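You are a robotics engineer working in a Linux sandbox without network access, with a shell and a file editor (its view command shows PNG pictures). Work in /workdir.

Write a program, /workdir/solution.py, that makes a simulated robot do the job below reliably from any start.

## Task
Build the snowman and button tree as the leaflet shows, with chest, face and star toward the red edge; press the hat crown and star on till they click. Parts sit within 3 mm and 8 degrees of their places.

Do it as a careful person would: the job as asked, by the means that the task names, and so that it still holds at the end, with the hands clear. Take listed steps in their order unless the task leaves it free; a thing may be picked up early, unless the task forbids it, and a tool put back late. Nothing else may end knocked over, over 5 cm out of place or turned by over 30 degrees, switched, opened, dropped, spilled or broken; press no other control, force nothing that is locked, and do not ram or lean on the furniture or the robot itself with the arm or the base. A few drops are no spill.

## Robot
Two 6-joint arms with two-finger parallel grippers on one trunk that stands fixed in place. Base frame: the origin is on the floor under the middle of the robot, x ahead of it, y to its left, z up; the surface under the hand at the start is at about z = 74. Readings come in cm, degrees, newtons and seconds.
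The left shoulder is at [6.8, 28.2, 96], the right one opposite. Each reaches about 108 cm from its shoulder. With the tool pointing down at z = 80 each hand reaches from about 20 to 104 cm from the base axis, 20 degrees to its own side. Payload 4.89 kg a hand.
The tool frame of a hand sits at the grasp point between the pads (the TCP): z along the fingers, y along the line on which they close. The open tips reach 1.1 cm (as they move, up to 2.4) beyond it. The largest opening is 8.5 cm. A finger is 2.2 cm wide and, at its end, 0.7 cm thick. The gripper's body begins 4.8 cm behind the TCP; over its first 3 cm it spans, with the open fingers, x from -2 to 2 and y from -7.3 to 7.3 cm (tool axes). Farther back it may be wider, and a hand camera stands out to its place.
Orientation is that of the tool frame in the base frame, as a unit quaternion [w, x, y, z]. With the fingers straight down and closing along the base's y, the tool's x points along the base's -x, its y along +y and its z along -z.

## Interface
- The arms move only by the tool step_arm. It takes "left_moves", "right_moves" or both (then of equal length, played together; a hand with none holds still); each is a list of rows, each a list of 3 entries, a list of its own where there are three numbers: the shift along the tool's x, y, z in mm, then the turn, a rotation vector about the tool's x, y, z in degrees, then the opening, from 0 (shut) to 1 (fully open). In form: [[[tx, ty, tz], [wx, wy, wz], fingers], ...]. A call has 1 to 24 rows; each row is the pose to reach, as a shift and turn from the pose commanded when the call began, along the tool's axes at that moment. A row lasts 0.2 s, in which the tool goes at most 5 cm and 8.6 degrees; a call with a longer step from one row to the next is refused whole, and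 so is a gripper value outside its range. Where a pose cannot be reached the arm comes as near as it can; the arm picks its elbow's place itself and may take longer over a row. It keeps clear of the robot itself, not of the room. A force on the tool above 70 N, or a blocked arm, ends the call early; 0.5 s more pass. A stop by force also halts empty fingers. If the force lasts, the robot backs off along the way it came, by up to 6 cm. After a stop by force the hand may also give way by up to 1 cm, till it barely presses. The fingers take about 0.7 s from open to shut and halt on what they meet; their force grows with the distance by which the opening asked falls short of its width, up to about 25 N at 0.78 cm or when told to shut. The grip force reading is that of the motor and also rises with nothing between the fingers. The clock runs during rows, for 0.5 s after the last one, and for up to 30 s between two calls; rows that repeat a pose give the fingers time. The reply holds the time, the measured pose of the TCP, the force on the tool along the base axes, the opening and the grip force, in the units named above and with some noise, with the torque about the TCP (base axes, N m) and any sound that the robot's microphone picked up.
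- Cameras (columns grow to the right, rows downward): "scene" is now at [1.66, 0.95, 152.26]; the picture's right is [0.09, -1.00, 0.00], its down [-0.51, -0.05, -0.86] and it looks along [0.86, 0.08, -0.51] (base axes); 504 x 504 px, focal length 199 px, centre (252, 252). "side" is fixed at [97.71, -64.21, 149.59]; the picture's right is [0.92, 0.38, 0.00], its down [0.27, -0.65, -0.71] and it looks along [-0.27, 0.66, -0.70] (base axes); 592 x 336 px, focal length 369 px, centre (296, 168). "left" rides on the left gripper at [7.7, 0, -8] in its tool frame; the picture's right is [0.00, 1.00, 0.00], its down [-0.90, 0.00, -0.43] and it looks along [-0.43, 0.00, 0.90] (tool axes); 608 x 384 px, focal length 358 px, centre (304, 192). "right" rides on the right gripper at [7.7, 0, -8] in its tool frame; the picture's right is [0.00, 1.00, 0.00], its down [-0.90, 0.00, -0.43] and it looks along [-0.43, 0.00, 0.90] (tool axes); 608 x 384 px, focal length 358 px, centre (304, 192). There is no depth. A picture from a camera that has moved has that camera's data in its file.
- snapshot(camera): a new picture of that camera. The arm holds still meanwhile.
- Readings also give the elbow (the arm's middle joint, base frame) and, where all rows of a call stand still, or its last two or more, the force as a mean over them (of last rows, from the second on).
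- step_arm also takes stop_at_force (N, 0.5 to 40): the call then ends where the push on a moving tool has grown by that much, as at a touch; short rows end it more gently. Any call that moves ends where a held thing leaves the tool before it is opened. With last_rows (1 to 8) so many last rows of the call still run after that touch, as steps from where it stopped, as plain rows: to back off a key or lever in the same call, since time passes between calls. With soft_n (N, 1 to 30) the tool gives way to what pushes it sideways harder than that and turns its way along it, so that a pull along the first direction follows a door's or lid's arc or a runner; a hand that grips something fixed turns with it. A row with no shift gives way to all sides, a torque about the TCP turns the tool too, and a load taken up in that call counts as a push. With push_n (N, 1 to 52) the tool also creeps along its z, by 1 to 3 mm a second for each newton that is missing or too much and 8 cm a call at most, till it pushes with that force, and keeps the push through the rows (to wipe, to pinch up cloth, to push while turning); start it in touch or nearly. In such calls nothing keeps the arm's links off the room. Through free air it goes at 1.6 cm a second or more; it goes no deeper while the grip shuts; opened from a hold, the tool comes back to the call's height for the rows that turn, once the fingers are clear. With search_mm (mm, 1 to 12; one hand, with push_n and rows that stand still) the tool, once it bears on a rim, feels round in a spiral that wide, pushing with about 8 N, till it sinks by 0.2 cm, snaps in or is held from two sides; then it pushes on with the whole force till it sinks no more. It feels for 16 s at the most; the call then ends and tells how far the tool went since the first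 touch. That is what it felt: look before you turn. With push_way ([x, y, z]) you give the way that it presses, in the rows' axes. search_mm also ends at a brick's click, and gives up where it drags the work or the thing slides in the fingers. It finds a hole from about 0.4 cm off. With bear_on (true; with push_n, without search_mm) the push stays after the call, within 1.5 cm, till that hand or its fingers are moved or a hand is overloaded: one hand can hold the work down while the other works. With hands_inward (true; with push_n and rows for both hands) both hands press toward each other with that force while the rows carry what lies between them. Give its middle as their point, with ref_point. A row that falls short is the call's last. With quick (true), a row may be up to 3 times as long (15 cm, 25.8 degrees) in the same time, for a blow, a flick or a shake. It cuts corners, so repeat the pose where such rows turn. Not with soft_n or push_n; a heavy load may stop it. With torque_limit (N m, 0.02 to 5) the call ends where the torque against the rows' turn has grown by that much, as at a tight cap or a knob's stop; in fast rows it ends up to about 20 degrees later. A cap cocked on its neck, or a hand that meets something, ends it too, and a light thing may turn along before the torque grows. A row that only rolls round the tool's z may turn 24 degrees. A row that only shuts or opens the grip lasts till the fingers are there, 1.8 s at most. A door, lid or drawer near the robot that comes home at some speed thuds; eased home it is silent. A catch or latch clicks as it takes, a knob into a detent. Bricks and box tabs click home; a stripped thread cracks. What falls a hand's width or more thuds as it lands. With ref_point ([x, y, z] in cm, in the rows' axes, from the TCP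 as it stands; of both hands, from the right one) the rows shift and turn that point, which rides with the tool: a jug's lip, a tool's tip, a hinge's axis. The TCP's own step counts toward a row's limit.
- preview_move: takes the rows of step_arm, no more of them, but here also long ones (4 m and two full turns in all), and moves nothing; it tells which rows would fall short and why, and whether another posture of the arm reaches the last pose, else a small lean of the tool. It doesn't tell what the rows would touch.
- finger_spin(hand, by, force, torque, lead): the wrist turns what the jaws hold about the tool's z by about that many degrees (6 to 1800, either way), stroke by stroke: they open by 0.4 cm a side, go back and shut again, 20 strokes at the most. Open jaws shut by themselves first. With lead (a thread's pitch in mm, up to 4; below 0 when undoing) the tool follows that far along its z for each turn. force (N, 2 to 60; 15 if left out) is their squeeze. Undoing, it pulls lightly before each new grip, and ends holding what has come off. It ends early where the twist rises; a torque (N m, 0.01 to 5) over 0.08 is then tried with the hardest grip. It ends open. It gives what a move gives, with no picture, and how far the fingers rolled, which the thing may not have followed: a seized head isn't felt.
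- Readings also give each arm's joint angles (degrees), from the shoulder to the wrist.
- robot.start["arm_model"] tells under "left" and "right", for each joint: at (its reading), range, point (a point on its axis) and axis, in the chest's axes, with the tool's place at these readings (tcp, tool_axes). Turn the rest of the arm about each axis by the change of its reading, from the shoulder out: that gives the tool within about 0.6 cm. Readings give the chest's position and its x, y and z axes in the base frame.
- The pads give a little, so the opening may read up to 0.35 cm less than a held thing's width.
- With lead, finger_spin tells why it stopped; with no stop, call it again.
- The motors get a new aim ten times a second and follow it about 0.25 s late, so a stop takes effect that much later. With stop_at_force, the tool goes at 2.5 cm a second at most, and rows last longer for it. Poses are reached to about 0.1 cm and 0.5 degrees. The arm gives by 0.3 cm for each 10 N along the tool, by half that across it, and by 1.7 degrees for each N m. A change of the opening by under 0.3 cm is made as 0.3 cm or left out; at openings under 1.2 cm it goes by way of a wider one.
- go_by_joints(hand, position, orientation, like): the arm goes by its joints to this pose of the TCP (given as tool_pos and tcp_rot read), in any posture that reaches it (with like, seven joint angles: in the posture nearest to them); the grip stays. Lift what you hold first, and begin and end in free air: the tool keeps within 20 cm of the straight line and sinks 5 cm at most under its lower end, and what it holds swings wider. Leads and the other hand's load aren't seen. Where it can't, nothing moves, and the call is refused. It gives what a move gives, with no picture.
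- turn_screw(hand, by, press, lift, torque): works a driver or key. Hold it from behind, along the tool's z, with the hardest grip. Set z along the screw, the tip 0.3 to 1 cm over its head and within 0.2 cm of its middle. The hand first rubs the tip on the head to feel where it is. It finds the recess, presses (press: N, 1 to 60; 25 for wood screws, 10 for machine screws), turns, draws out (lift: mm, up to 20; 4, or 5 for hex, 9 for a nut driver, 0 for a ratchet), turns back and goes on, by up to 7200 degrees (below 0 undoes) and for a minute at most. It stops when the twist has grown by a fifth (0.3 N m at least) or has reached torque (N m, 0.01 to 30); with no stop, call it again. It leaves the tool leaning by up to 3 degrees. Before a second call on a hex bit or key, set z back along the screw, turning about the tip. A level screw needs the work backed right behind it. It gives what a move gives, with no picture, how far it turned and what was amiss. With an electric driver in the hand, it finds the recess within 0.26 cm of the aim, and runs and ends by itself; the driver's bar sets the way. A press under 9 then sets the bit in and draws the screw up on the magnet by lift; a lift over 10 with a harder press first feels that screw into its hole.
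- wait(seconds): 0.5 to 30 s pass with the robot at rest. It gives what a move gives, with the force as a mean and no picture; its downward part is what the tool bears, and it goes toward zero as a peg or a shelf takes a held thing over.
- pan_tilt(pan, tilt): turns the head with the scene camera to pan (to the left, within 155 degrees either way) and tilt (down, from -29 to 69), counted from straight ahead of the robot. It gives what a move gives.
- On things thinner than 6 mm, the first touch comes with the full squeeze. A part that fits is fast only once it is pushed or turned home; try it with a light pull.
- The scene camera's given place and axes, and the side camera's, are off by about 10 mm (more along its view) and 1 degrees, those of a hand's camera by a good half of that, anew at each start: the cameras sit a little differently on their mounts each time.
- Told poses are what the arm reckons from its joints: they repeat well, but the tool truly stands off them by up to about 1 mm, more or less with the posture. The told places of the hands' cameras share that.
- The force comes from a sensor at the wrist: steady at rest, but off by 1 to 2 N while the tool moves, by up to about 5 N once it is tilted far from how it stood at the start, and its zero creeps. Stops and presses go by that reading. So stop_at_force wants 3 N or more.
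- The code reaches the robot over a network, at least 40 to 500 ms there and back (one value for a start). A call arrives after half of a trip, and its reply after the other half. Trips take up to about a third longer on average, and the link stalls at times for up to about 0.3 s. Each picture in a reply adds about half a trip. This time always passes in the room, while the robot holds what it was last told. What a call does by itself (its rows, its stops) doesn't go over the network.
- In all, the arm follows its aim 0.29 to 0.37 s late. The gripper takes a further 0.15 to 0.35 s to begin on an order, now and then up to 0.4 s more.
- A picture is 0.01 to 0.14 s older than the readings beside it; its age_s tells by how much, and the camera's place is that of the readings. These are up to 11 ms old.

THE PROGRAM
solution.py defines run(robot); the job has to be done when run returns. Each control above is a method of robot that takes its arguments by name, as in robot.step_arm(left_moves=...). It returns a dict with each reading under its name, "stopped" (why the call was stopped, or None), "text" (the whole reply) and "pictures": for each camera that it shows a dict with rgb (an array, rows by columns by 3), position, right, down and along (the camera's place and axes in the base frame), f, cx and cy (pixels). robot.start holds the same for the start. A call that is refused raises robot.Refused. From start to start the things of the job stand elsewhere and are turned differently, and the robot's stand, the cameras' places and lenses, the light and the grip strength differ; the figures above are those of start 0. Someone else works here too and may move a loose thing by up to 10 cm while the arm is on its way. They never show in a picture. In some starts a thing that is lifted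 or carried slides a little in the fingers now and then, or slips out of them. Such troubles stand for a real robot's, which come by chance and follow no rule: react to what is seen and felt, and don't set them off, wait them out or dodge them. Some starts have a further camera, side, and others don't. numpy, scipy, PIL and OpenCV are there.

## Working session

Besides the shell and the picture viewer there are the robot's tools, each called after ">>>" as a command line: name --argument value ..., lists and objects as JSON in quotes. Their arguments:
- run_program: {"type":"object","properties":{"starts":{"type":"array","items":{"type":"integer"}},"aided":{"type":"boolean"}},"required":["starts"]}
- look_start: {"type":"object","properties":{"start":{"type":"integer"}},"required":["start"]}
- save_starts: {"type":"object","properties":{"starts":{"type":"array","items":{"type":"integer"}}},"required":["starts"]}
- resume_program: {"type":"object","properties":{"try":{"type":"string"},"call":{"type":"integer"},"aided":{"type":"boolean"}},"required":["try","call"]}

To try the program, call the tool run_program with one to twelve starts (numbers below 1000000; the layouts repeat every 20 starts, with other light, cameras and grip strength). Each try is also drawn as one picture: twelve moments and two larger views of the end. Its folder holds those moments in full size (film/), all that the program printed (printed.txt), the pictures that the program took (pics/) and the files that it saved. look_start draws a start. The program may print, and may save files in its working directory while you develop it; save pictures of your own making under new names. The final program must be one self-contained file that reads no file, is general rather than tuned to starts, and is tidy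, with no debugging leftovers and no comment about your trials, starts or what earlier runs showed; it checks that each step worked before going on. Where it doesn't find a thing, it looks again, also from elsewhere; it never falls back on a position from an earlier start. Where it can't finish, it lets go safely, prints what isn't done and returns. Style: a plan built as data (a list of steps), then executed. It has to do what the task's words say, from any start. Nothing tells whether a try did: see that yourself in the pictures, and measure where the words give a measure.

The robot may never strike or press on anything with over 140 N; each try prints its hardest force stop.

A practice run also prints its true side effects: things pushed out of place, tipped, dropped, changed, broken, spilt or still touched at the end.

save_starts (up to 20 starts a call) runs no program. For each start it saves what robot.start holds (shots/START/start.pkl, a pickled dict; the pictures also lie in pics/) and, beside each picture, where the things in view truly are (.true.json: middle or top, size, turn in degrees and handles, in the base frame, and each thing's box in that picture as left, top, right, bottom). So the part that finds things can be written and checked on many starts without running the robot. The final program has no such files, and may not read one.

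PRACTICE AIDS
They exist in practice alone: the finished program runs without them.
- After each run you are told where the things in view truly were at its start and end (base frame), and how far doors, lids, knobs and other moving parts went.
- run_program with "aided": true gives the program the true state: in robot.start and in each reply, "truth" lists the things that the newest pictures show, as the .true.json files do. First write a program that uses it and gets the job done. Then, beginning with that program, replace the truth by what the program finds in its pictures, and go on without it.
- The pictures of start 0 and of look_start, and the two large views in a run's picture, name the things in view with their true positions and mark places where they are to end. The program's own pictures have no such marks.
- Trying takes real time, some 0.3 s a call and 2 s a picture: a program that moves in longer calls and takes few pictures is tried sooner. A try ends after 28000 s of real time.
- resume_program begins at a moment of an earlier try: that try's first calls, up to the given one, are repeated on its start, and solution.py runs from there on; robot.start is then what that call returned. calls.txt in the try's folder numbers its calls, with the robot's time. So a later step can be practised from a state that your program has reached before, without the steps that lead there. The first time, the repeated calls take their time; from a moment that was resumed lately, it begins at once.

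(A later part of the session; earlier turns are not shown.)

```bash
cd /workdir && cat src/c_vision.py && cat src/d_arm.py
```

```text
# ---------------------------------------------------------------- vision

# Shades of each colour as log(R/G), log(B/G) and log(brightness), the table top being 0, 0, 0.
PALETTE = {
    "grey": [(0, 0, 0.05), (0, 0, -0.2), (0, 0, -0.45)],
    "white": [(0.045, -0.03, 0.45), (0.045, -0.03, 0.25), (0.05, -0.04, 0.05)],
    "dark": [(0.03, 0.01, -0.75), (0.03, 0.01, -1.1), (0, 0, -1.6)],
    "blue": [(-0.2, 0.2, -0.05), (-0.23, 0.22, -0.4), (-0.3, 0.25, -0.85)],
    "tan": [(0.13, -0.2, 0.35), (0.14, -0.22, 0.05), (0.17, -0.28, -0.35)],
    "wood": [(0.22, -0.36, 0.05), (0.27, -0.42, -0.35)],
    "brown": [(0.3, -0.22, -0.55), (0.24, -0.15, -0.9), (0.38, -0.3, -0.95), (0.25, -0.2, -1.4)],
    "red": [(1.15, -0.08, -0.5), (0.8, -0.08, -0.35), (1.0, -0.1, -1.0)],
    "pink": [(0.55, 0.15, -0.05), (0.65, 0.17, -0.55), (0.35, 0.1, 0.15)],
    "green": [(-0.75, -0.48, -0.5), (-0.6, -0.42, -1.1), (-0.4, -0.3, -0.2)],
    "teal": [(-0.85, -0.12, -0.15), (-0.8, -0.14, -0.7), (-0.55, -0.15, -1.15), (-0.4, -0.08, 0.15)],
    "purple": [(0.25, 0.45, -0.2), (0.3, 0.58, -0.6), (0.3, 0.55, -1.1)],
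    "yellow": [(0.28, -1.1, -0.1), (0.33, -1.15, -0.55), (0.22, -0.75, 0.1)],
    "orange": [(0.58, -0.55, -0.15), (0.62, -0.6, -0.6)],
}
SHADE_LOW, SHADE_STEP, SHADE_COUNT = np.array([-1.3, -1.7, -2.4]), np.array([0.025, 0.025, 0.08]), (120, 104, 44)
CAMERA = shift(7.7, 0, -8) @ turn(Y, -25.56) @ turn(Z, 90)


def likeness_tables():
    """For every shade, how likely it is to be each colour of the palette."""
    shades = (np.indices(SHADE_COUNT).reshape(3, -1).T + 0.5) * SHADE_STEP + SHADE_LOW
    nearness = {}
    for colour, samples in PALETTE.items():
        spreads = [[0.05 + 0.13 * np.hypot(r, b)] * 2 + [0.22] for r, b, _ in samples]
        squares = [(((shades - sample) / spread) ** 2).sum(1) for sample, spread in zip(samples, spreads)]
        nearness[colour] = (1 + np.min(squares, 0) / 6) ** -4
    total = sum(nearness.values())
    nearness["twig"] = nearness["brown"] + nearness["dark"] + nearness["grey"] * (shades[:, 2] < -0.2)
    # Paper and the board are warmer than the table, however they are lit.
    warmth = shades[:, 0] - shades[:, 1]
    nearness["paper"] = total * np.interp(warmth, (0.025, 0.065, 0.16, 0.22), (0, 1, 1, 0)) * (abs(shades[:, 0]) < 0.15)
    return {colour: (value / total).astype(np.float32) for colour, value in nearness.items()}


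LIKENESS = likeness_tables()


def table_colour(pictures):
    """The prevailing colour in pictures of the table."""
    pixels = np.vstack([rgb[:250:4, ::4].reshape(-1, 3) for rgb in pictures]) + 1.0
    pixels = pixels[pixels.mean(1) > 40]
    chroma = np.log(pixels[:, ::2] / pixels[:, 1:2])
    counts, edges, _ = np.histogram2d(*chroma.T, bins=np.linspace(-0.6, 0.6, 61))
    peak = np.unravel_index(np.argmax(cv2.GaussianBlur(counts, (0, 0), 1.2)), counts.shape)
    return np.median(pixels[abs(chroma - edges[list(peak)] - 0.01).max(1) < 0.05], 0)


def fill(image, pixels, value):
    corners = cv2.convexHull(np.clip(pixels * 8, -1e5, 1e5).round().astype(np.int32))
    cv2.fillConvexPoly(image, corners, value, shift=3)


class View:
    """A picture from a hand camera, with the means to project into it."""

    def __init__(self, picture, arm):
        self.arm, self.gap = arm, arm.gap
        self.told = shift(*picture["position"])
        self.told[:3, :3] = Rotation.from_matrix(np.c_[picture["right"], picture["down"], picture["along"]]).as_matrix()
        self.tool = self.told @ inv(CAMERA)
        self.focal, self.middle = picture["f"], np.array([picture["cx"], picture["cy"]]) - 0.5
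        self.raw = picture["rgb"]
        self.develop()
        self.uncover()

    def develop(self):
        """Balances the colours so that the table is grey, and notes each pixel's shade."""
        self.rgb = cv2.GaussianBlur((self.raw / self.arm.table_colour).astype(np.float32), (0, 0), 0.6)
        level = self.rgb + 0.08
        shade = np.log(np.dstack([level[..., ::2] / level[..., 1:2], level.mean(2)]))
        cells = np.moveaxis((shade - SHADE_LOW) / SHADE_STEP, 2, 0).astype(int)
        self.shade = np.ravel_multi_index(cells, SHADE_COUNT, mode="clip").astype(np.int32)

    @property
    def pose(self):
        return self.told @ self.arm.mount

    def uncover(self):
        """Marks the pixels that the fingers leave free."""
        covered = np.zeros(self.shade.shape, np.uint8)
        for block in finger_blocks(self.gap):
            fill(covered, self.project(apply(self.tool, block)), 1)
        self.free = cv2.dilate(covered, np.ones((9, 9), np.uint8)) == 0

    def project(self, points):
        local = apply(inv(self.pose), points)
        return self.focal * local[..., :2] / np.maximum(local[..., 2:], 0.5) + self.middle

    def on_level(self, pixel, height):
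        """The point at this height that a pixel shows."""
        ray = self.pose[:3, :3] @ np.r_[(pixel - self.middle) / self.focal, 1]
        return self.pose[:3, 3] + ray * (height - self.pose[2, 3]) / min(ray[2], -1e-3)

    def scale_at(self, point):
        """Pixels to a centimetre."""
        return self.focal / max(apply(inv(self.pose), point)[2], 5.0)

    def likeness(self, colour):
        return LIKENESS[colour][self.shade]

    def shows(self, pixels, margin=4):
        column, row = np.round(pixels).astype(int).T
        height, width = self.free.shape
        inside = (column >= margin) & (column < width - margin) & (row >= margin) & (row < height - margin)
        return inside & self.free[np.clip(row, 0, height - 1), np.clip(column, 0, width - 1)]


def pierces(eye, points, piece, beyond):
    """Whether the rays from the eye meet a solid piece before the points, or also beyond them."""
    start = piece.faces[:, :3] @ eye + piece.faces[:, 3] - (0.04 if beyond else 0)
    slope = (points - eye) @ piece.faces[:, :3].T
    crossing = -start / np.where(abs(slope) < 1e-9, 1e-9, slope)
    enter = np.where(slope < 0, crossing, -np.inf).max(1)
    leave = np.where(slope >= 0, crossing, np.inf).min(1)
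    return enter < np.minimum(leave, np.inf if beyond else 1)


def outline(view, shape, pose):
    """For each piece: its colour, points of its visible outline and their normals in the picture."""
    eye = apply(inv(pose), view.pose[:3, 3])
    for piece in shape:
        if piece.colour is None:
            continue
        pixels = view.project(apply(pose, piece.points))
        ring = cv2.convexHull(pixels.astype(np.float32), returnPoints=False)[:, 0]
        ring = np.r_[ring, ring[0]]
        sides = np.diff(pixels[ring], axis=0)
        lengths = norm(sides, axis=1) + 1e-9
        gone = np.r_[0, np.cumsum(lengths)]
        count = int(np.clip(gone[-1] / 3, 8, 120))
        marks = (np.arange(count) + 0.5) / count * gone[-1]
        side = np.searchsorted(gone, marks) - 1
        part = ((marks - gone[side]) / lengths[side])[:, None]
        points = piece.points[ring[side]] * (1 - part) + piece.points[ring[side + 1]] * part
        seen = view.shows(view.project(apply(pose, points)))
        for other in shape:
            if other is not piece and other.faces is not None:
                seen &= ~pierces(eye, points, other, beyond=other.colour == piece.colour and not piece.hollow)
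        if seen.any():
            normals = sides[side, ::-1] * [1, -1] / lengths[side, None]
            yield piece.colour, points[seen], -normals[seen] if piece.hollow else normals[seen]


def find_edges(view, colour, pixels, normals, reach):
    """How far along each normal the colour ends, and how surely."""
    steps = np.arange(-reach - 4, reach + 4.1, 0.5)
    probes = (pixels[:, None] + normals[:, None] * steps[:, None]).astype(np.float32)
    rgb = cv2.remap(view.rgb, probes, None, cv2.INTER_LINEAR, borderMode=cv2.BORDER_REPLICATE)
    like = LIKENESS[colour][cv2.remap(view.shade, probes, None, cv2.INTER_NEAREST, borderMode=cv2.BORDER_REPLICATE)]
    slope = norm(gaussian_filter1d(rgb, 1.4, axis=1, order=1), axis=2)
    slope += 0.3 * np.maximum(-gaussian_filter1d(like, 1.8, axis=1, order=1), 0)
    like = gaussian_filter1d(like, 1.4, axis=1)
    inside, outside = np.roll(like, 4, 1), np.roll(like, -4, 1)
    sure = slope / (slope + 0.015) * (0.15 + 0.85 * np.sqrt(inside)) * (1 - 0.6 * outside)
    peak = (slope >= np.roll(slope, 1, 1)) & (slope >= np.roll(slope, -1, 1)) & (abs(steps) <= reach)
    best = np.argmax(peak * sure * np.exp(-(steps / reach) ** 2 / 2), 1)
    row = np.arange(len(pixels))
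    before, at, after = slope[row, best - 1], slope[row, best], slope[row, np.minimum(best + 1, len(steps) - 1)]
    between = np.clip((before - after) / (2 * (before - 2 * at + after) - 1e-9), -1, 1)
    return steps[best] + between / 2, (peak * sure)[row, best]


Fit = namedtuple("Fit", "pose support points")


def fit(views, shape, pose, play, frame=None, reaches=(6, 4, 3, 2), slack=1.3, mount_play=None):
    """Moves a shape until its outline lies on the edges in the views.

    play is how far it may shift and turn along the axes of frame (by default level, at the shape's
    origin). With mount_play, the mount of the views' camera is fitted too. The support is the
    share of the outline that lies on an edge of the right colour.
    """
    frame = shift(*pose[:3, 3]) if frame is None else frame
    carried, arm = inv(frame) @ pose, views[0].arm
    spread = np.r_[play, mount_play or [0] * 6]
    state = np.r_[np.zeros(6), six_of(arm.mount) if mount_play else np.zeros(6)]
    for reach in reaches:
        moved = frame @ nudge(state[:6])
        rows, offsets, weights = [np.zeros((0, 12))], [[]], [[]]
        for view in views:
            for colour, points, normals in outline(view, shape, moved @ carried):
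                local = apply(carried, points)
                to_camera = inv(view.pose) @ moved
                seen = apply(to_camera, local)
                offset, sure = find_edges(view, colour, view.project(apply(moved, local)), normals, reach)
                pull = view.focal / seen[:, 2:] * np.c_[normals, -(normals * seen[:, :2]).sum(1) / seen[:, 2]]
                push = pull @ to_camera[:3, :3]
                rows.append(np.c_[push, np.radians(np.cross(local, push)), -pull, -np.radians(np.cross(seen, pull))])
                offsets.append(offset)
                weights.append(sure)
        rows, offsets, weights = np.concatenate(rows) * spread, np.concatenate(offsets), np.concatenate(weights)
        change = np.zeros(12)
        for softness in (1, 0.6, 0.4, 0.3, 0.25):
            trust = weights / (1 + ((offsets - rows @ change) / (softness * reach)) ** 2) ** 2
            change = np.linalg.solve(rows.T * trust @ rows + np.eye(12),
                                     rows.T * trust @ offsets - state / np.maximum(spread, 1e-9))
        state += change * spread
        if mount_play:
            arm.mount = nudge(state[6:])
    on_edge = np.minimum(weights / 0.4, 1) * (abs(offsets - rows @ change) < slack)
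    return Fit(frame @ nudge(state[:6]) @ carried, on_edge.sum() / max(len(on_edge), 1), len(on_edge))


def match(view, shape, poses, radius, free):
    """Slides the picture of a small shape in each pose over the view: the best score and its pose."""
    centre = apply(poses[0], shape[0].points.mean(0))
    scale = view.scale_at(centre)
    extent = max(norm(apply(pose, piece.points) - centre, axis=1).max() for pose in poses[:2] for piece in shape)
    half, reach = int(1.25 * extent * scale) + 5, int(radius * scale) + 1
    corner = np.round(view.project(centre)) - half
    shade, known = (cv2.warpAffine(image, np.c_[np.eye(2), reach - corner], (2 * (half + reach) + 1,) * 2,
                                   flags=cv2.INTER_NEAREST) for image in (view.shade, free.view(np.uint8)))
    colours = sorted({piece.colour for piece in shape})
    patches = [(LIKENESS[colour][shade] - 0.5) * known for colour in colours]
    best = (-np.inf, poses[0])
    for pose in poses:
        eye = apply(inv(pose), view.pose[:3, 3])
        behind = pierces(eye, np.array([piece.points.mean(0) for piece in shape]), shape[0], False)
        labels = np.zeros((2 * half + 1,) * 2, np.uint8)
        for k in sorted(range(len(shape)), key=lambda k: 0 if k == 0 else -1 if behind[k] else 1):
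            fill(labels, view.project(apply(pose, shape[k].points)) - corner, colours.index(shape[k].colour) + 1)
        scores, weights = 0, np.sqrt(np.bincount(labels.ravel(), minlength=len(colours) + 1)[1:] + 1)
        for label, (patch, weight) in enumerate(zip(patches, weights / weights.sum()), 1):
            inside = (labels == label).astype(np.float32)
            around = cv2.dilate(inside, np.ones((7, 7), np.uint8)) - inside
            kernel = inside / max(inside.sum(), 1) - around / max(around.sum(), 1)
            scores = scores + cv2.matchTemplate(patch, kernel, cv2.TM_CCORR) * weight
        _, score, _, spot = cv2.minMaxLoc(scores)
        if score > best[0]:
            found = view.on_level(view.project(centre) + spot - reach, centre[2])
            best = (score, shift(*(found - centre)) @ pose)
    return best


def scan(views, patch, poses, inset):
    """For each pose of a large four-cornered patch: how much its colour ends along its sides."""
    corners, middle = patch.points[[0, 1, 3, 2]], patch.points.mean(0)
    ends = np.roll(corners, -1, 0)
    points = np.concatenate([corners + (ends - corners) * part for part in np.linspace(0.1, 0.9, 5)])
    outward = np.tile((corners + ends) / 2 - middle, (5, 1))
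    outward *= inset / norm(outward, axis=1, keepdims=True)
    inner, outer = apply(poses, points - outward), apply(poses, points + outward)
    total, count = 0, 0
    for view in views:
        like = np.pad(np.where(view.free, cv2.blur(view.likeness(patch.colour), (5, 5)) ** 2, np.nan), 1, constant_values=np.nan)
        spots = np.clip(view.project(np.array([inner, outer])) + 1.5, 0, np.subtract(like.shape[::-1], 1)).astype(int)
        contrast = np.subtract(*like[spots[..., 1], spots[..., 0]])
        total, count = total + np.nan_to_num(contrast), count + np.isfinite(contrast)
    return (total / (count + 0.3)).mean(1)


def blobs(view, colour, radius, free, height, count):
    """The points at this height where the strongest patches of a colour lie."""
    spread = radius * view.scale_at(view.on_level(view.middle, height)) * 0.7
    zoom = min(1.0, 3 / spread)
    like = cv2.resize(view.likeness(colour) * free, None, fx=zoom, fy=zoom, interpolation=cv2.INTER_AREA)
    contrast = cv2.GaussianBlur(like, (0, 0), spread * zoom) - 0.8 * cv2.GaussianBlur(like, (0, 0), 2 * spread * zoom)
    rows, columns = np.nonzero((contrast == cv2.dilate(contrast, np.ones((7, 7), np.uint8))) & (contrast > 0.08))
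    order = np.argsort(-contrast[rows, columns])[:count]
    return [view.on_level((np.array([columns[k], rows[k]]) + 0.5) / zoom - 0.5, height) for k in order]


def shows_front(views, shape, pose):
    """Whether the chest's top button lies on the side that the pose calls its front."""
    evidence = 0.0
    for view, side in product(views, (1, -1)):
        spots = np.array([(0, -2.06 * side, 2.8), (0, -1.66 * side, 3.4)])
        pixels = view.project(apply(pose, spots))
        if view.shows(pixels).all() and not pierces(apply(inv(pose), view.pose[:3, 3]), spots, shape[0], False).any():
            button, snow = (cv2.getRectSubPix(view.rgb, (1, 1), tuple(pixel)).mean() for pixel in pixels)
            evidence += side * (0.6 - button / snow) * view.scale_at(pose[:3, 3]) ** 2
    return evidence >= 0

# ---------------------------------------------------------------- arms

UPPER_ARM, FOREARM, WRIST_SIDE, WRIST_LINK, HAND_LENGTH = 42.5, 39.2, 13.4, 10.0, 24.2
ROW_SHIFT, ROW_TURN, ROWS_A_CALL = 4.5, 8.0, 24
FULL_GAP = 8.5
# How far ahead and to its side an idle hand waits, and how far the other hand keeps from it.
PARKED_AT, PARKED_CLEARANCE = 32.0, 22.0


def wrist_of(tool):
    return tool[..., :3, 3] - HAND_LENGTH * tool[..., :3, 2]


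class Arm:
    """One arm: its kinematics, and its moves as rows for step_arm."""

    def __init__(self, robot, side):
        self.robot, self.side = robot, side
        model = robot.start["arm_model"][side]
        self.base = np.add(robot.start["chest position"], model["point"][0])
        self.sign = model["axis"][0][2]
        self.limits = np.delete(model["range"], 2, axis=0) + [6, -6]
        self.mount = np.eye(4)
        self.table_colour = np.full(3, 125.0)
        self.opening = FULL_GAP
        self.clicked = False
        self.blocked_at = []
        self.read(robot.start)
        self.aim = self.pose

    def read(self, reply):
        w, x, y, z = reply[self.side + "_tcp_rot"]
        self.pose = shift(*reply[self.side + "_tool_pos"])
        self.pose[:3, :3] = Rotation.from_quat([x, y, z, w]).as_matrix()
        self.gap = reply[self.side + "_finger_gap"]
        self.force = np.array(reply[self.side + "_wrist_force"])

    def joints(self, pose):
        """The joint angles for tool poses, elbow up; NaN where the arm cannot reach."""
        wrist = wrist_of(pose) - self.base
        span = np.hypot(wrist[..., 0], wrist[..., 1])
        with np.errstate(invalid="ignore"):
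            azimuth = np.arctan2(wrist[..., 1], wrist[..., 0]) - np.arcsin(self.sign * WRIST_SIDE / span)
            m = turn(Z, -np.degrees(azimuth)) @ pose @ turn(Y, 180)
            pitch = np.arctan2(m[..., 0, 2], m[..., 2, 2])
            side = np.arcsin(np.clip(m[..., 1, 2], -1, 1))
            roll = np.arctan2(m[..., 1, 0], m[..., 1, 1])
            out = np.sqrt(span ** 2 - WRIST_SIDE ** 2) - WRIST_LINK * np.cos(pitch)
            up = wrist[..., 2] + WRIST_LINK * np.sin(pitch)
            elbow = np.arccos((out ** 2 + up ** 2 - UPPER_ARM ** 2 - FOREARM ** 2) / (2 * UPPER_ARM * FOREARM))
        shoulder = np.arctan2(out, up) - np.arctan2(FOREARM * np.sin(elbow), UPPER_ARM + FOREARM * np.cos(elbow))
        return np.degrees(np.stack([self.sign * azimuth, shoulder, elbow, shoulder + elbow - pitch,
                                    np.pi / 2 + self.sign * side, -self.sign * roll], -1))

    def links(self, q):
        """The poses of the elbow, the wrist's first and second joints and the tool."""
        elbow = shift(*self.base) @ turn(Z, self.sign * q[..., 0]) @ turn(Y, q[..., 1]) @ shift(z=UPPER_ARM)
        first = elbow @ turn(Y, q[..., 2]) @ shift(z=FOREARM) @ turn(Y, -q[..., 3])
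        second = first @ shift(WRIST_LINK, self.sign * WRIST_SIDE) @ turn(X, self.sign * (90 - q[..., 4]))
        return elbow, first, second, second @ turn(Y, 180) @ turn(Z, self.sign * q[..., 5]) @ shift(z=HAND_LENGTH)

    def strain(self, pose):
        """How awkward tool poses are for the arm: 0 at ease, infinite out of reach."""
        q = self.joints(pose)
        within = np.all((q > self.limits[:, 0]) & (q < self.limits[:, 1]), -1)
        within &= (q[..., 2] > 16) & (abs(q[..., 4] - 90) < 68)
        awkward = np.maximum(40 - q[..., 2], 0) / 24 + np.maximum(abs(q[..., 4] - 90) - 45, 0) / 23
        for point in (pose[..., :3, 3], wrist_of(pose)):
            within &= norm(point[..., :2] - [PARKED_AT, PARKED_AT * self.sign], axis=-1) > PARKED_CLEARANCE
        awkward += sum(2 * (norm(wrist_of(pose) - wrist_of(other), axis=-1) < 15) for other in self.blocked_at)
        return np.where(within, awkward, np.inf)

    def swing(self, start, end):
        """Tool poses from start to end with every joint turning evenly."""
        a, b = self.joints(start), self.joints(end)
        dense = self.links(a + np.linspace(0, 1, 200)[:, None] * (b - a))[-1]
        steps = inv(dense[:-1]) @ dense[1:]
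        size = np.maximum(norm(steps[:, :3, 3], axis=1) / ROW_SHIFT,
                          np.degrees(Rotation.from_matrix(steps[:, :3, :3]).magnitude()) / ROW_TURN)
        gone = np.r_[0, np.cumsum(size + 1e-9)]
        marks = np.interp(np.linspace(0, gone[-1], int(gone[-1]) + 2)[1:], gone, np.linspace(0, 1, 200))
        return list(self.links(a + marks[:, None] * (b - a))[-1])

    @staticmethod
    def line(start, end, step=ROW_SHIFT):
        """Tool poses along the straight line from start to end."""
        six = six_of(inv(start) @ end)
        count = int(max(norm(six[:3]) / step, norm(six[3:]) / ROW_TURN)) + 1
        return [start @ nudge(six * k / count) for k in range(1, count + 1)]

    def follow(self, poses, **options):
        """Plays tool poses row by row. Gives why the move was stopped, or None."""
        calls = -(-len(poses) // ROWS_A_CALL)
        for chunk in np.array_split(np.array(poses), calls):
            sixes = [six_of(inv(self.aim) @ pose) for pose in chunk]
            rows = [[(10 * six[:3]).tolist(), six[3:].tolist(), self.opening / FULL_GAP] for six in sixes]
            try:
                reply = self.robot.step_arm(**{self.side + "_moves": rows}, **options)
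            except self.robot.Refused as refusal:
                return f"was refused a move ({refusal})"
            self.read(reply)
            self.clicked |= bool(re.search(r"^heard.*(snap|click)", reply["text"], re.MULTILINE))
            self.aim = chunk[-1]
            distance, angle = apart(self.aim, self.pose)
            if reply["stopped"] or distance > 1.2 or angle > 4:
                self.aim = self.pose
                return reply["stopped"] or "fell short"
        return None

    def slide(self, end, step=ROW_SHIFT, **options):
        return self.follow(self.line(self.aim, end, step) + [end], **options)

    def rest_at(self, pose):
        """Goes to a pose close by and stays, so that the force is read as a mean."""
        return self.follow([pose] * 4)

    def open_to(self, gap):
        self.opening = float(np.clip(gap, 0, FULL_GAP))
        return self.follow([self.aim])
```

```bash
cd /workdir && cat src/f_plan.py
```

```text
# ---------------------------------------------------------------- planning

LIFT_LEVEL, TRAVEL_LEVEL = 9.0, 23.0
LINK_RADIUS = 6.5
LINK_SKIN = LINK_RADIUS * np.array([(0, 0, -1)] + [(r * np.cos(a), r * np.sin(a), z) for r, z in ((1, 0), (0.7, -0.7))
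                                           for a in np.arange(8) * np.pi / 4])
Pick = namedtuple("Pick", "cost arm grip opening tool")
Place = namedtuple("Place", "cost part tool short")
# A way to move a part: the pick, and where it is put down first if that grip cannot bring it to its goal.
Transfer = namedtuple("Transfer", "cost pick stage", defaults=[None])


def parking(arm):
    return shift(PARKED_AT, -PARKED_AT * arm.sign, arm.base[2] + 12) @ facing(0, 0)


def raised(pose, level):
    return shift(z=np.maximum(level - pose[..., 2, 3], 0)) @ pose


def height_under(heights, points):
    column, row = np.clip((points[:, :2] - MAP_CORNER) / CELL + 0.5, 0, np.subtract(MAP_SIZE, 1)).astype(int).T
    return heights[row, column]


def room(arm, heights, tool, gap, load=np.zeros((0, 3))):
    """How far a hand at this pose could sink before it, its arm or its load touches something."""
    joints = arm.joints(tool)
    if np.isnan(joints).any():
        return -np.inf
    elbow, first, second, _ = (link[:3, 3] for link in arm.links(joints))
    centres = [first + (elbow - first) * part for part in (0, 0.2, 0.4)]
    centres += [second + (first - second) * part for part in (0, 0.5)] + [second + 6 * tool[:3, 2]]
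    points = np.vstack([apply(tool, hand_points(round(gap, 1))), apply(tool, load), *(c + LINK_SKIN for c in centres)])
    idle = parking(arm)[:3, 3] * [1, -1, 1] - [2, 0, 7]
    if np.any((norm(points[:, :2] - idle[:2], axis=1) < 13) & (points[:, 2] > idle[2])):
        return -np.inf
    return (points[:, 2] - height_under(heights, points)).min()


def effort(arm, tools, level, start):
    """The cost of going from one tool pose to others, by way of this level."""
    turning = np.nan_to_num(abs(arm.joints(tools) - arm.joints(start)), nan=90).max(-1) / 200
    across = np.maximum(tools[..., 1, 3] * arm.sign - 10, 0) / 15
    return arm.strain(tools) + arm.strain(raised(tools, level)) + turning + across


def plan_picks(scene, arms, name, pose, spoilt=()):
    """The ways to take a part lying at this pose; grips that are tight, high or near spoilt ones cost more."""
    grips = PARTS[name].grips
    tools = pose @ np.array([grip.tool for grip in grips])
    wide, tight = scene.terrain(0.5, name), scene.terrain(0, name)
    picks = []
    for arm in arms:
        costs = effort(arm, tools, scene.table + LIFT_LEVEL, arm.aim)
        costs += np.minimum(arm.strain(raised(tools, scene.table + TRAVEL_LEVEL)), 2)
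        for grip, tool, cost in zip(grips, tools, costs):
            if not np.isfinite(cost) or abs(tool[2, 1]) > 0.15 or tool[2, 2] > -0.45:
                continue
            tool = level_jaws(tool, middle_of(name, pose))
            cost += grip.cost + sum(2 for other in spoilt if apart(other, tool)[1] < 25)
            ways = []
            for terrain, spare, extra in ((wide, 1.6, 0), (tight, 1.6, 0.8), (tight, 0.8, 1.5)):
                lift = max(0.1 - min(room(arm, terrain, tool, gap) for gap in (grip.width + spare, grip.width)), 0)
                if lift <= grip.leeway:
                    higher = grip._replace(tool=inv(pose) @ shift(z=lift) @ pose @ grip.tool)
                    ways.append(Pick(cost + extra + 4 * lift + 14 * lift ** 2, arm, higher, grip.width + spare, shift(z=lift) @ tool))
                if lift == 0:
                    break
            picks += sorted(ways, key=lambda pick: pick.cost)[:1]
    return sorted(picks, key=lambda pick: pick.cost)


def firm(picks):
    return [pick for pick in picks if pick.grip.firm]


def level_jaws(tool, pivot):
    """The tool turned about the pivot until its jaws close horizontally."""
    axis = np.cross(tool[:3, 1], (0, 0, 1))
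    angle = -np.degrees(np.arcsin(tool[2, 1]))
    return shift(*pivot) @ nudge(np.r_[0, 0, 0, axis / norm(axis) * angle]) @ shift(*-pivot) @ tool


def plan_place(scene, heights, arm, start, grip, goals, may_fall):
    """The cheapest way to bring a gripped part to one of its goal poses, or None.

    A part on a rod may be let go short of its place, where the hand can follow no deeper.
    """
    tools, best = goals @ grip.tool, None
    costs = effort(arm, tools, scene.table + TRAVEL_LEVEL, start) + np.where(tools[:, 2, 2] < -0.4, 0, np.inf)
    for k in np.argsort(costs):
        if not np.isfinite(costs[k]) or best and costs[k] > best.cost - 0.5 * best.short:
            break
        short = max(0.05 - min(room(arm, heights, tools[k], grip.width + spare) for spare in (0, 1.2)), 0)
        if short <= may_fall and (best is None or costs[k] + 0.5 * short < best.cost):
            best = Place(costs[k] + 0.5 * short, goals[k], shift(z=short) @ tools[k], short)
    return best


def plan_transfer(scene, name, picks, goals, may_fall):
    """The cheapest way to bring the part to a goal with one of these picks, or None."""
    heights, best = scene.terrain(0, name), None
    for pick in picks:
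        if best and pick.cost > best.cost:
            break
        place = plan_place(scene, heights, pick.arm, pick.tool, pick.grip, goals, may_fall)
        if place and (best is None or pick.cost + place.cost < best.cost):
            best = Transfer(pick.cost + place.cost, pick)
    return best


def free_spots(scene, name, near):
    """Clear, level places on the trays and the table to put a part down, the handiest first."""
    heights = scene.terrain(0.3, name)
    around = np.vstack([lathe([(r, 0) for r in np.arange(0, 4.6, 0.5)], 24)])
    seen = [scene.poses[other][:2, 3] for other in ("blue tray", "tan tray", "board") if other in scene.poses]
    low, high = np.min(seen, 0) - 9, np.max(seen, 0) + 9
    spots = [np.array([x, y, 0]) for x in np.arange(low[0], high[0], 1.5) for y in np.arange(low[1], high[1], 1.5)]
    rated = []
    for spot in spots:
        spot[2] = scene.ground(spot)
        if spot[2] < scene.table + 1 and np.all(abs(height_under(heights, around + spot) - spot[2]) < 0.1):
            cluttered = np.mean(height_under(heights, 2.5 * around + spot) > spot[2] + 1)
            on_table = spot[2] == scene.table
            rated.append((abs(spot[0] - 58) / 20 + norm(spot[:2] - near[:2]) / 40 + 8 * cluttered + on_table, spot))
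    chosen = []
    for _, spot in sorted(rated, key=lambda item: item[0]):
        if len(chosen) < 3 and all(norm(spot - other) > 7 for other in chosen):
            chosen.append(spot)
    return chosen


def aside(scene, name, pose):
    """Resting poses on free spots for a part that stands or lies as in this pose."""
    rest = min(PARTS[name].rests, key=lambda rest: abs(tilt_of(rest) - tilt_of(pose)))
    return np.array([shift(*spot) @ turn(Z, yaw) @ rest
                     for spot in free_spots(scene, name, pose[:3, 3]) for yaw in range(0, 360, 30)]).reshape(-1, 4, 4)


def plan_staging(scene, arms, name, picks, goals, may_fall):
    """The cheapest way to put a part down elsewhere, at best so that a new grip can place it, or None."""
    ways = []
    for spot in free_spots(scene, name, scene.poses[name][:3, 3]):
        for rest, yaw in product(PARTS[name].rests, range(0, 360, 30)):
            stage = shift(*spot) @ turn(Z, yaw) @ rest
            first = plan_transfer(scene, name, picks[:40], stage[None], 0.3)
            if first:
                second = plan_transfer(scene, name, firm(plan_picks(scene, arms, name, stage)), goals, may_fall)
                ways.append(Transfer(first.cost + (second.cost if second else 4.5), first.pick, stage))
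        if any(way.cost < 3 for way in ways):
            break
    return min(ways, key=lambda way: way.cost, default=None)


def plan_view(scene, arm, target, distance, heading, lean, level=0.0, load=np.zeros((0, 3))):
    """A free tool pose from which the camera looks at the target, as near as may be to the one asked for."""
    heights = scene.terrain(1.0)
    farther, turned, leaned = np.array(list(product((0, -4, 5, 11), range(-180, 180, 15), range(-48, 25, 8)))).T
    tools = facing(heading + turned, np.clip(lean + leaned, -20, 45))
    eyes = tools @ CAMERA
    tools[:, :3, 3] = target - (distance + farther)[:, None] * eyes[:, :3, 2] - eyes[:, :3, 3]
    costs = abs(farther) / 6 + abs(turned) / 90 + abs(leaned) / 25 + 0.5 * arm.strain(tools)
    costs += 0.3 * arm.strain(raised(tools, scene.table + TRAVEL_LEVEL)) + np.where(tools[:, 2, 3] < level, np.inf, 0)
    for k in np.argsort(costs):
        if np.isfinite(costs[k]) and room(arm, heights, tools[k], arm.opening, load) > 1.5:
            return tools[k]
    return None


def plan_path(scene, arm, goal, gap, load, low):
    """Tool poses to the goal: straight if it is near, else up, across and down. None if there is no way.

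    With low, the hand stays close over the table where it has plenty of room there.
    """
    distance, angle = apart(arm.aim, goal)
    if distance < 9 and angle < 30:
        heights, path = scene.terrain(0.3), arm.line(arm.aim, goal, 2.0)
        if all(room(arm, heights, pose, gap, load) > 0.5 for pose in path):
            return path + [goal]
    levels = [LIFT_LEVEL, LIFT_LEVEL + 5] * low + [TRAVEL_LEVEL + rise for rise in (0, 4, 8, 14)]
    for level in levels:
        heights, ends = scene.terrain(1.5 if level >= TRAVEL_LEVEL else 3), []
        for pose in (arm.aim, goal):
            higher = raised(pose, scene.table + level - np.arange(40))
            ends.append(next((up for up, cost in zip(higher, arm.strain(higher)) if np.isfinite(cost)), pose))
        if np.isnan(arm.joints(np.array(ends))).any():
            continue
        swing = arm.swing(*ends)
        least = min(1.0, *(room(arm, heights, end, gap, load) for end in ends)) if level == levels[-1] else 1.0
        if all(room(arm, heights, pose, gap, load) >= least for pose in swing):
            up = arm.line(arm.aim, ends[0]) + [ends[0]] if apart(arm.aim, ends[0])[0] > 0.3 else []
            down = [ends[1]] + arm.line(ends[1], goal) if apart(goal, ends[1])[0] > 0.3 else []
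            return up + swing + down + [goal]
    return None
```

```bash
cd /workdir && sed -n 1,270p src/g_job.py
```

```text
# ---------------------------------------------------------------- the job

Step = namedtuple("Step", "part post clicks", defaults=[False])
PLAN = [
    Step("trunk", "short rod"), Step("gift", "square peg"),
    Step("snowball", "long rod"), Step("chest", "long rod"),
    Step("scarf", "long rod"), Step("head", "long rod"),
    Step("hat brim", "long rod"), Step("hat band", "long rod"), Step("hat crown", "long rod", clicks=True),
    Step("widest green button", "short rod"), Step("widest teal button", "short rod"),
    Step("large green button", "short rod"), Step("large teal button", "short rod"),
    Step("medium green button", "short rod"), Step("medium teal button", "short rod"),
    Step("small green button", "short rod"), Step("small teal button", "short rod"),
    Step("star", "short rod", clicks=True),
]
TABLE_HEIGHT = 74.0
# Where the hands look to get an overview: x, and y toward the hand's own side.
OVERVIEW = [(72, 12), (88, 24), (72, 32), (53, 27), (56, 0)]
CLOSER_LOOKS = [(48, 12), (50, 38), (68, 40), (68, 14), (86, 8), (86, 38), (100, 20)]
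# Views of the board that show how a camera sits on its hand: heading toward the own side, lean, distance.
CALIBRATION_VIEWS = [(0, -12, 34), (70, 20, 29), (110, -5, 33), (150, 35, 29)]


class Impasse(Exception):
    """The job cannot go on."""


class Setback(Impasse):
    """Something went wrong that another try may put right."""


def seat_of(step):
    """Where a part belongs, in the board's frame."""
    below = [other for other in PLAN[:PLAN.index(step)] if other.post == step.post]
    post = POSTS[step.post]
    return shift(post.x, post.y, BOARD_TOP + sum(PARTS[other.part].height for other in below))


def may_fall(step):
    return 0.0 if step.clicks else 0.4 if step.post == "square peg" else 3.0


def heading_of(tool):
    """Where the hand's body leans to."""
    return yaw_of(tool @ turn(Z, 90)) - 90 + 180 * (tool[2, 0] < 0)


class Builder:
    def __init__(self, robot):
        self.robot = robot
        self.arms = [Arm(robot, "right"), Arm(robot, "left")]
        self.scene = Scene(TABLE_HEIGHT)
        self.held, self.grip = None, None
        self.spoilt = []

    # ------------------------------------------------------------ moving and looking

    def load(self):
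        """Points on the held part, in the tool frame."""
        if not self.held:
            return np.zeros((0, 3))
        return apply(inv(self.grip.tool), np.vstack([piece.points for piece in PARTS[self.held].shape]))

    def lost_grip(self, stopped):
        return bool(self.held) and (self.arm.gap < 0.6 * self.grip.width or "left the tool" in (stopped or ""))

    def check(self, stopped):
        """Raises a setback if the held part is gone or the move was stopped."""
        DEBUG and stopped and print('   stopped:', stopped[:90], self.arm.pose[:3, 3], self.arm.force, self.arm.gap)
        self.check_grip(stopped)
        if stopped:
            raise Setback(f"the {self.arm.side} arm {stopped.split(';')[0]}")

    def check_grip(self, stopped):
        """Raises a setback if the held part is gone. It is then first looked for right below the hand."""
        if self.lost_grip(stopped):
            name, self.held = self.held, None
            pose = self.arm.pose @ inv(self.grip.tool)
            self.scene.poses[name] = shift(z=self.scene.ground(pose[:3, 3]) - pose[2, 3]) @ pose
            self.arm.open_to(self.grip.width + 1.2)
            raise Setback(f"the {name} slipped out of the fingers")

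    def use(self, arm):
        if arm is not self.arm:
            self.travel(parking(self.arm))
            self.arm = arm

    def travel(self, goal, low=False):
        gap = self.grip.width if self.held else self.arm.opening
        path = plan_path(self.scene, self.arm, goal, gap, self.load(), low)
        if path is None:
            raise Setback(f"the {self.arm.side} arm has no free way")
        start, stopped = self.arm.aim, self.arm.follow(path)
        if stopped and not self.lost_grip(stopped):
            DEBUG and print('   blocked at', self.arm.pose[:3, 3], self.arm.joints(self.arm.pose).round())
            self.retrace([start] + path)
        self.check(stopped)

    def retrace(self, path):
        """Backs off along a path on which the arm was stopped, and keeps it farther from the wall if that was near."""
        arm = self.arm
        arm.blocked_at.append(arm.pose)
        leftmost = arm.links(arm.joints(arm.pose))[1][1, 3] + LINK_RADIUS
        if leftmost > self.scene.left_bound - 3:
            self.scene.left_bound = leftmost - 3
        reached = np.argmin([distance + angle / 2 for distance, angle in (apart(arm.pose, pose) for pose in path)])
        for pose in path[max(reached - 2, 0):reached][::-1]:
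            arm.slide(pose)

    def rise(self, height):
        self.check(self.arm.slide(shift(z=height) @ self.arm.aim))

    def snap(self, tag=""):
        view = View(self.robot.snapshot(camera=self.arm.side)["pictures"][self.arm.side], self.arm)
        DEBUG and DEBUG.snap(tag, view, self)
        return view

    def look_at(self, target, distance, heading, lean, level=0.0, tag=""):
        """A list with one view of the target, empty if the hand can get none."""
        if not self.held:
            self.arm.opening = FULL_GAP
        tool = plan_view(self.scene, self.arm, np.array(target, float), distance, heading, lean, level, self.load())
        if tool is None:
            return []
        self.travel(tool)
        return [self.snap(tag)]

    def look_over(self, spots, distance, heading, lean):
        """Views of spots of the table on the side of the hand in use."""
        side, table = -self.arm.sign, self.scene.table
        level = 0 if "leaflet" in self.scene.poses else table + 30
        return [view for x, y in spots
                for view in self.look_at((x, y * side, table), distance, heading * side, lean, level, "survey")]

    # ------------------------------------------------------------ finding things

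    def get_ready(self):
        """Finds the board, the trays and the leaflet, measures the cameras' mounts, then finds the parts."""
        scene, views = self.scene, []
        for self.arm in self.arms:
            self.rise(max(scene.table + 32 - self.arm.aim[2, 3], 0.5))
        for arm in self.arms:
            self.use(arm)
            overview = self.look_over(OVERVIEW, 42, 0, 15)
            arm.table_colour = table_colour([view.raw for view in overview])
            for view in overview:
                view.develop()
            views += overview
        for name in FURNISHINGS:
            scene.find_furnishing(name, views)
        for arm in self.arms[::-1]:
            if len(scene.poses) < len(FURNISHINGS):
                self.use(arm)
                views += self.look_over(CLOSER_LOOKS[:5], 42, 90, 20)
                for name in [name for name in FURNISHINGS if name not in scene.poses]:
                    scene.find_furnishing(name, views)
        if "board" not in scene.poses:
            raise Setback("the board is nowhere to be seen")
        if "blue tray" in scene.poses:
            scene.left_bound = max(scene.poses["blue tray"][1, 3] + TRAY_TO_BOUND, LEFT_BOUND)
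        boards = [self.calibrate(arm, views) for arm in sorted(self.arms, key=lambda arm: arm is not self.arm)]
        scene.table = np.mean([pose[2, 3] for pose in boards])
        scene.poses["board"] = boards[-1]
        for name, pose in scene.poses.items():
            pose[2, 3] = scene.table
            scene.track(name, views)
        scene.find_parts(list(PARTS), views)

    def calibrate(self, arm, earlier):
        """Fits the camera's mount to views of the board from several sides. Gives the board's pose."""
        self.use(arm)
        scene = self.scene
        for attempt in range(3):
            views = [view for view in earlier if view.arm is arm and attempt == 0]
            for heading, lean, distance in CALIBRATION_VIEWS:
                views += self.look_at(apply(scene.poses["board"], (0, 0, 5)), distance,
                                      -arm.sign * (heading - 25 * attempt), lean, scene.table + 21, "board")
            found = fit(views, scene.shape("board"), scene.poses["board"], [2, 2, 0.1, 0, 0, 5],
                        reaches=(16, 12, 8, 6, 4, 3, 2, 2), mount_play=[0.7, 0.7, 1.2, 0.7, 0.7, 0.7])
            DEBUG and print('   mount', arm.side, six_of(arm.mount).round(2), round(found.support, 2), found.points, found.pose[:3, 3].round(2), yaw_of(found.pose).round(1))
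            if found.support > 0.82:
                for view in earlier:
                    view.uncover()
                return found.pose
            arm.mount = np.eye(4)
            scene.find_furnishing("board", views[-2:])
        raise Setback(f"the {arm.side} camera does not agree with itself about the board")

    def search(self, name):
        """Looks for a part near where it was missed, then all over the table, and renews what else shows."""
        scene = self.scene
        near = (scene.missed[name] or [self.arm.pose[:3, 3]])[-1]
        sides = sorted(self.arms, key=lambda arm: near[1] * arm.sign - 8 * (arm is self.arm))
        rounds = [(sides[0], [(near[0], -near[1] * sides[0].sign)], 38, 120, 25)]
        rounds += [(arm, OVERVIEW, 42, 0, 15) for arm in sides]
        rounds += [(arm, [spot], 32, 100, 20) for arm in sides for spot in CLOSER_LOOKS]
        for arm, *how in rounds:
            self.use(arm)
            views = self.look_over(*how)
            for other in FURNISHINGS:
                if views and other != "leaflet" and scene.track(other, views) is False:
                    scene.find_furnishing(other, views)
            if name in scene.find_parts([part for part in PARTS if part not in scene.built], views):
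                return
        raise Impasse(f"the {name} is nowhere to be seen")

    def inspect(self, name, heading):
        """Measures a loose part from close by. Tells whether it lay where it was believed to be."""
        scene = self.scene
        centre, best, found = middle_of(name, scene.poses[name]), 0.55, None
        for turned, lean in ((0, 33), (60, 12)):
            for view in self.look_at(centre, 19, heading + turned, lean, tag="look " + name):
                sure, pose = scene.sight(name, view, centre, 2.5, view.free)
                unmoved = scene.settle(name, [view], scene.poses[name])
                if sureness(unmoved) > sure + 0.1:
                    DEBUG and print('   unmoved', round(sure, 2))
                    sure, pose = sureness(unmoved), unmoved.pose
                DEBUG and print('   sight', name, round(sure, 2), pose[:3, 3].round(2), yaw_of(pose).round(1), tilt_of(pose).round(1), (middle_of(name, pose) - centre).round(2))
                if sure > best:
                    best, found = sure, scene.face_front(name, [view], pose)
            if best > 0.7:
                break
        if found is None:
            scene.forget(name)
            return False
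        scene.poses[name] = found
        return norm(middle_of(name, found) - centre) < 1.2

    # ------------------------------------------------------------ taking and putting

    def goals(self, step):
        yaws = np.arange(0, 360, PARTS[step.part].period or 10)
        return self.scene.poses["board"] @ seat_of(step) @ turn(Z, yaws)

    def picks(self, name):
        picks = plan_picks(self.scene, self.arms, name, self.scene.poses[name], self.spoilt)
        return sorted((pick._replace(cost=pick.cost + 0.4 * (pick.arm is not self.arm)) for pick in picks),
                      key=lambda pick: pick.cost)

    def choose(self, name, goals, fall, aside_only):
        picks = self.picks(name)
        direct = plan_transfer(self.scene, name, picks if aside_only else firm(picks), goals, fall)
        return direct or picks and plan_staging(self.scene, self.arms, name, picks, goals, fall)

    def fetch(self, name, goals, fall, aside_only=False):
        """Ends with the part in a grip that can bring it to one of the goals."""
        scene = self.scene
        for _ in range(7):
            if name not in scene.poses:
                self.search(name)
            way = self.choose(name, goals, fall, aside_only)
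            if way:
                self.use(way.pick.arm)
            if not self.inspect(name, heading_of(way.pick.tool if way else self.arm.aim)):
                continue
            way = self.choose(name, goals, fall, aside_only)
            if not way:
                if aside_only:
                    break
                self.make_room(name)
            elif way.pick.arm is not self.arm:
                self.use(way.pick.arm)
            else:
                self.take(name, way.pick)
                if way.stage is None:
                    return
                self.put_down(way.stage[None])
        raise Setback(f"the {name} could not be taken")
```

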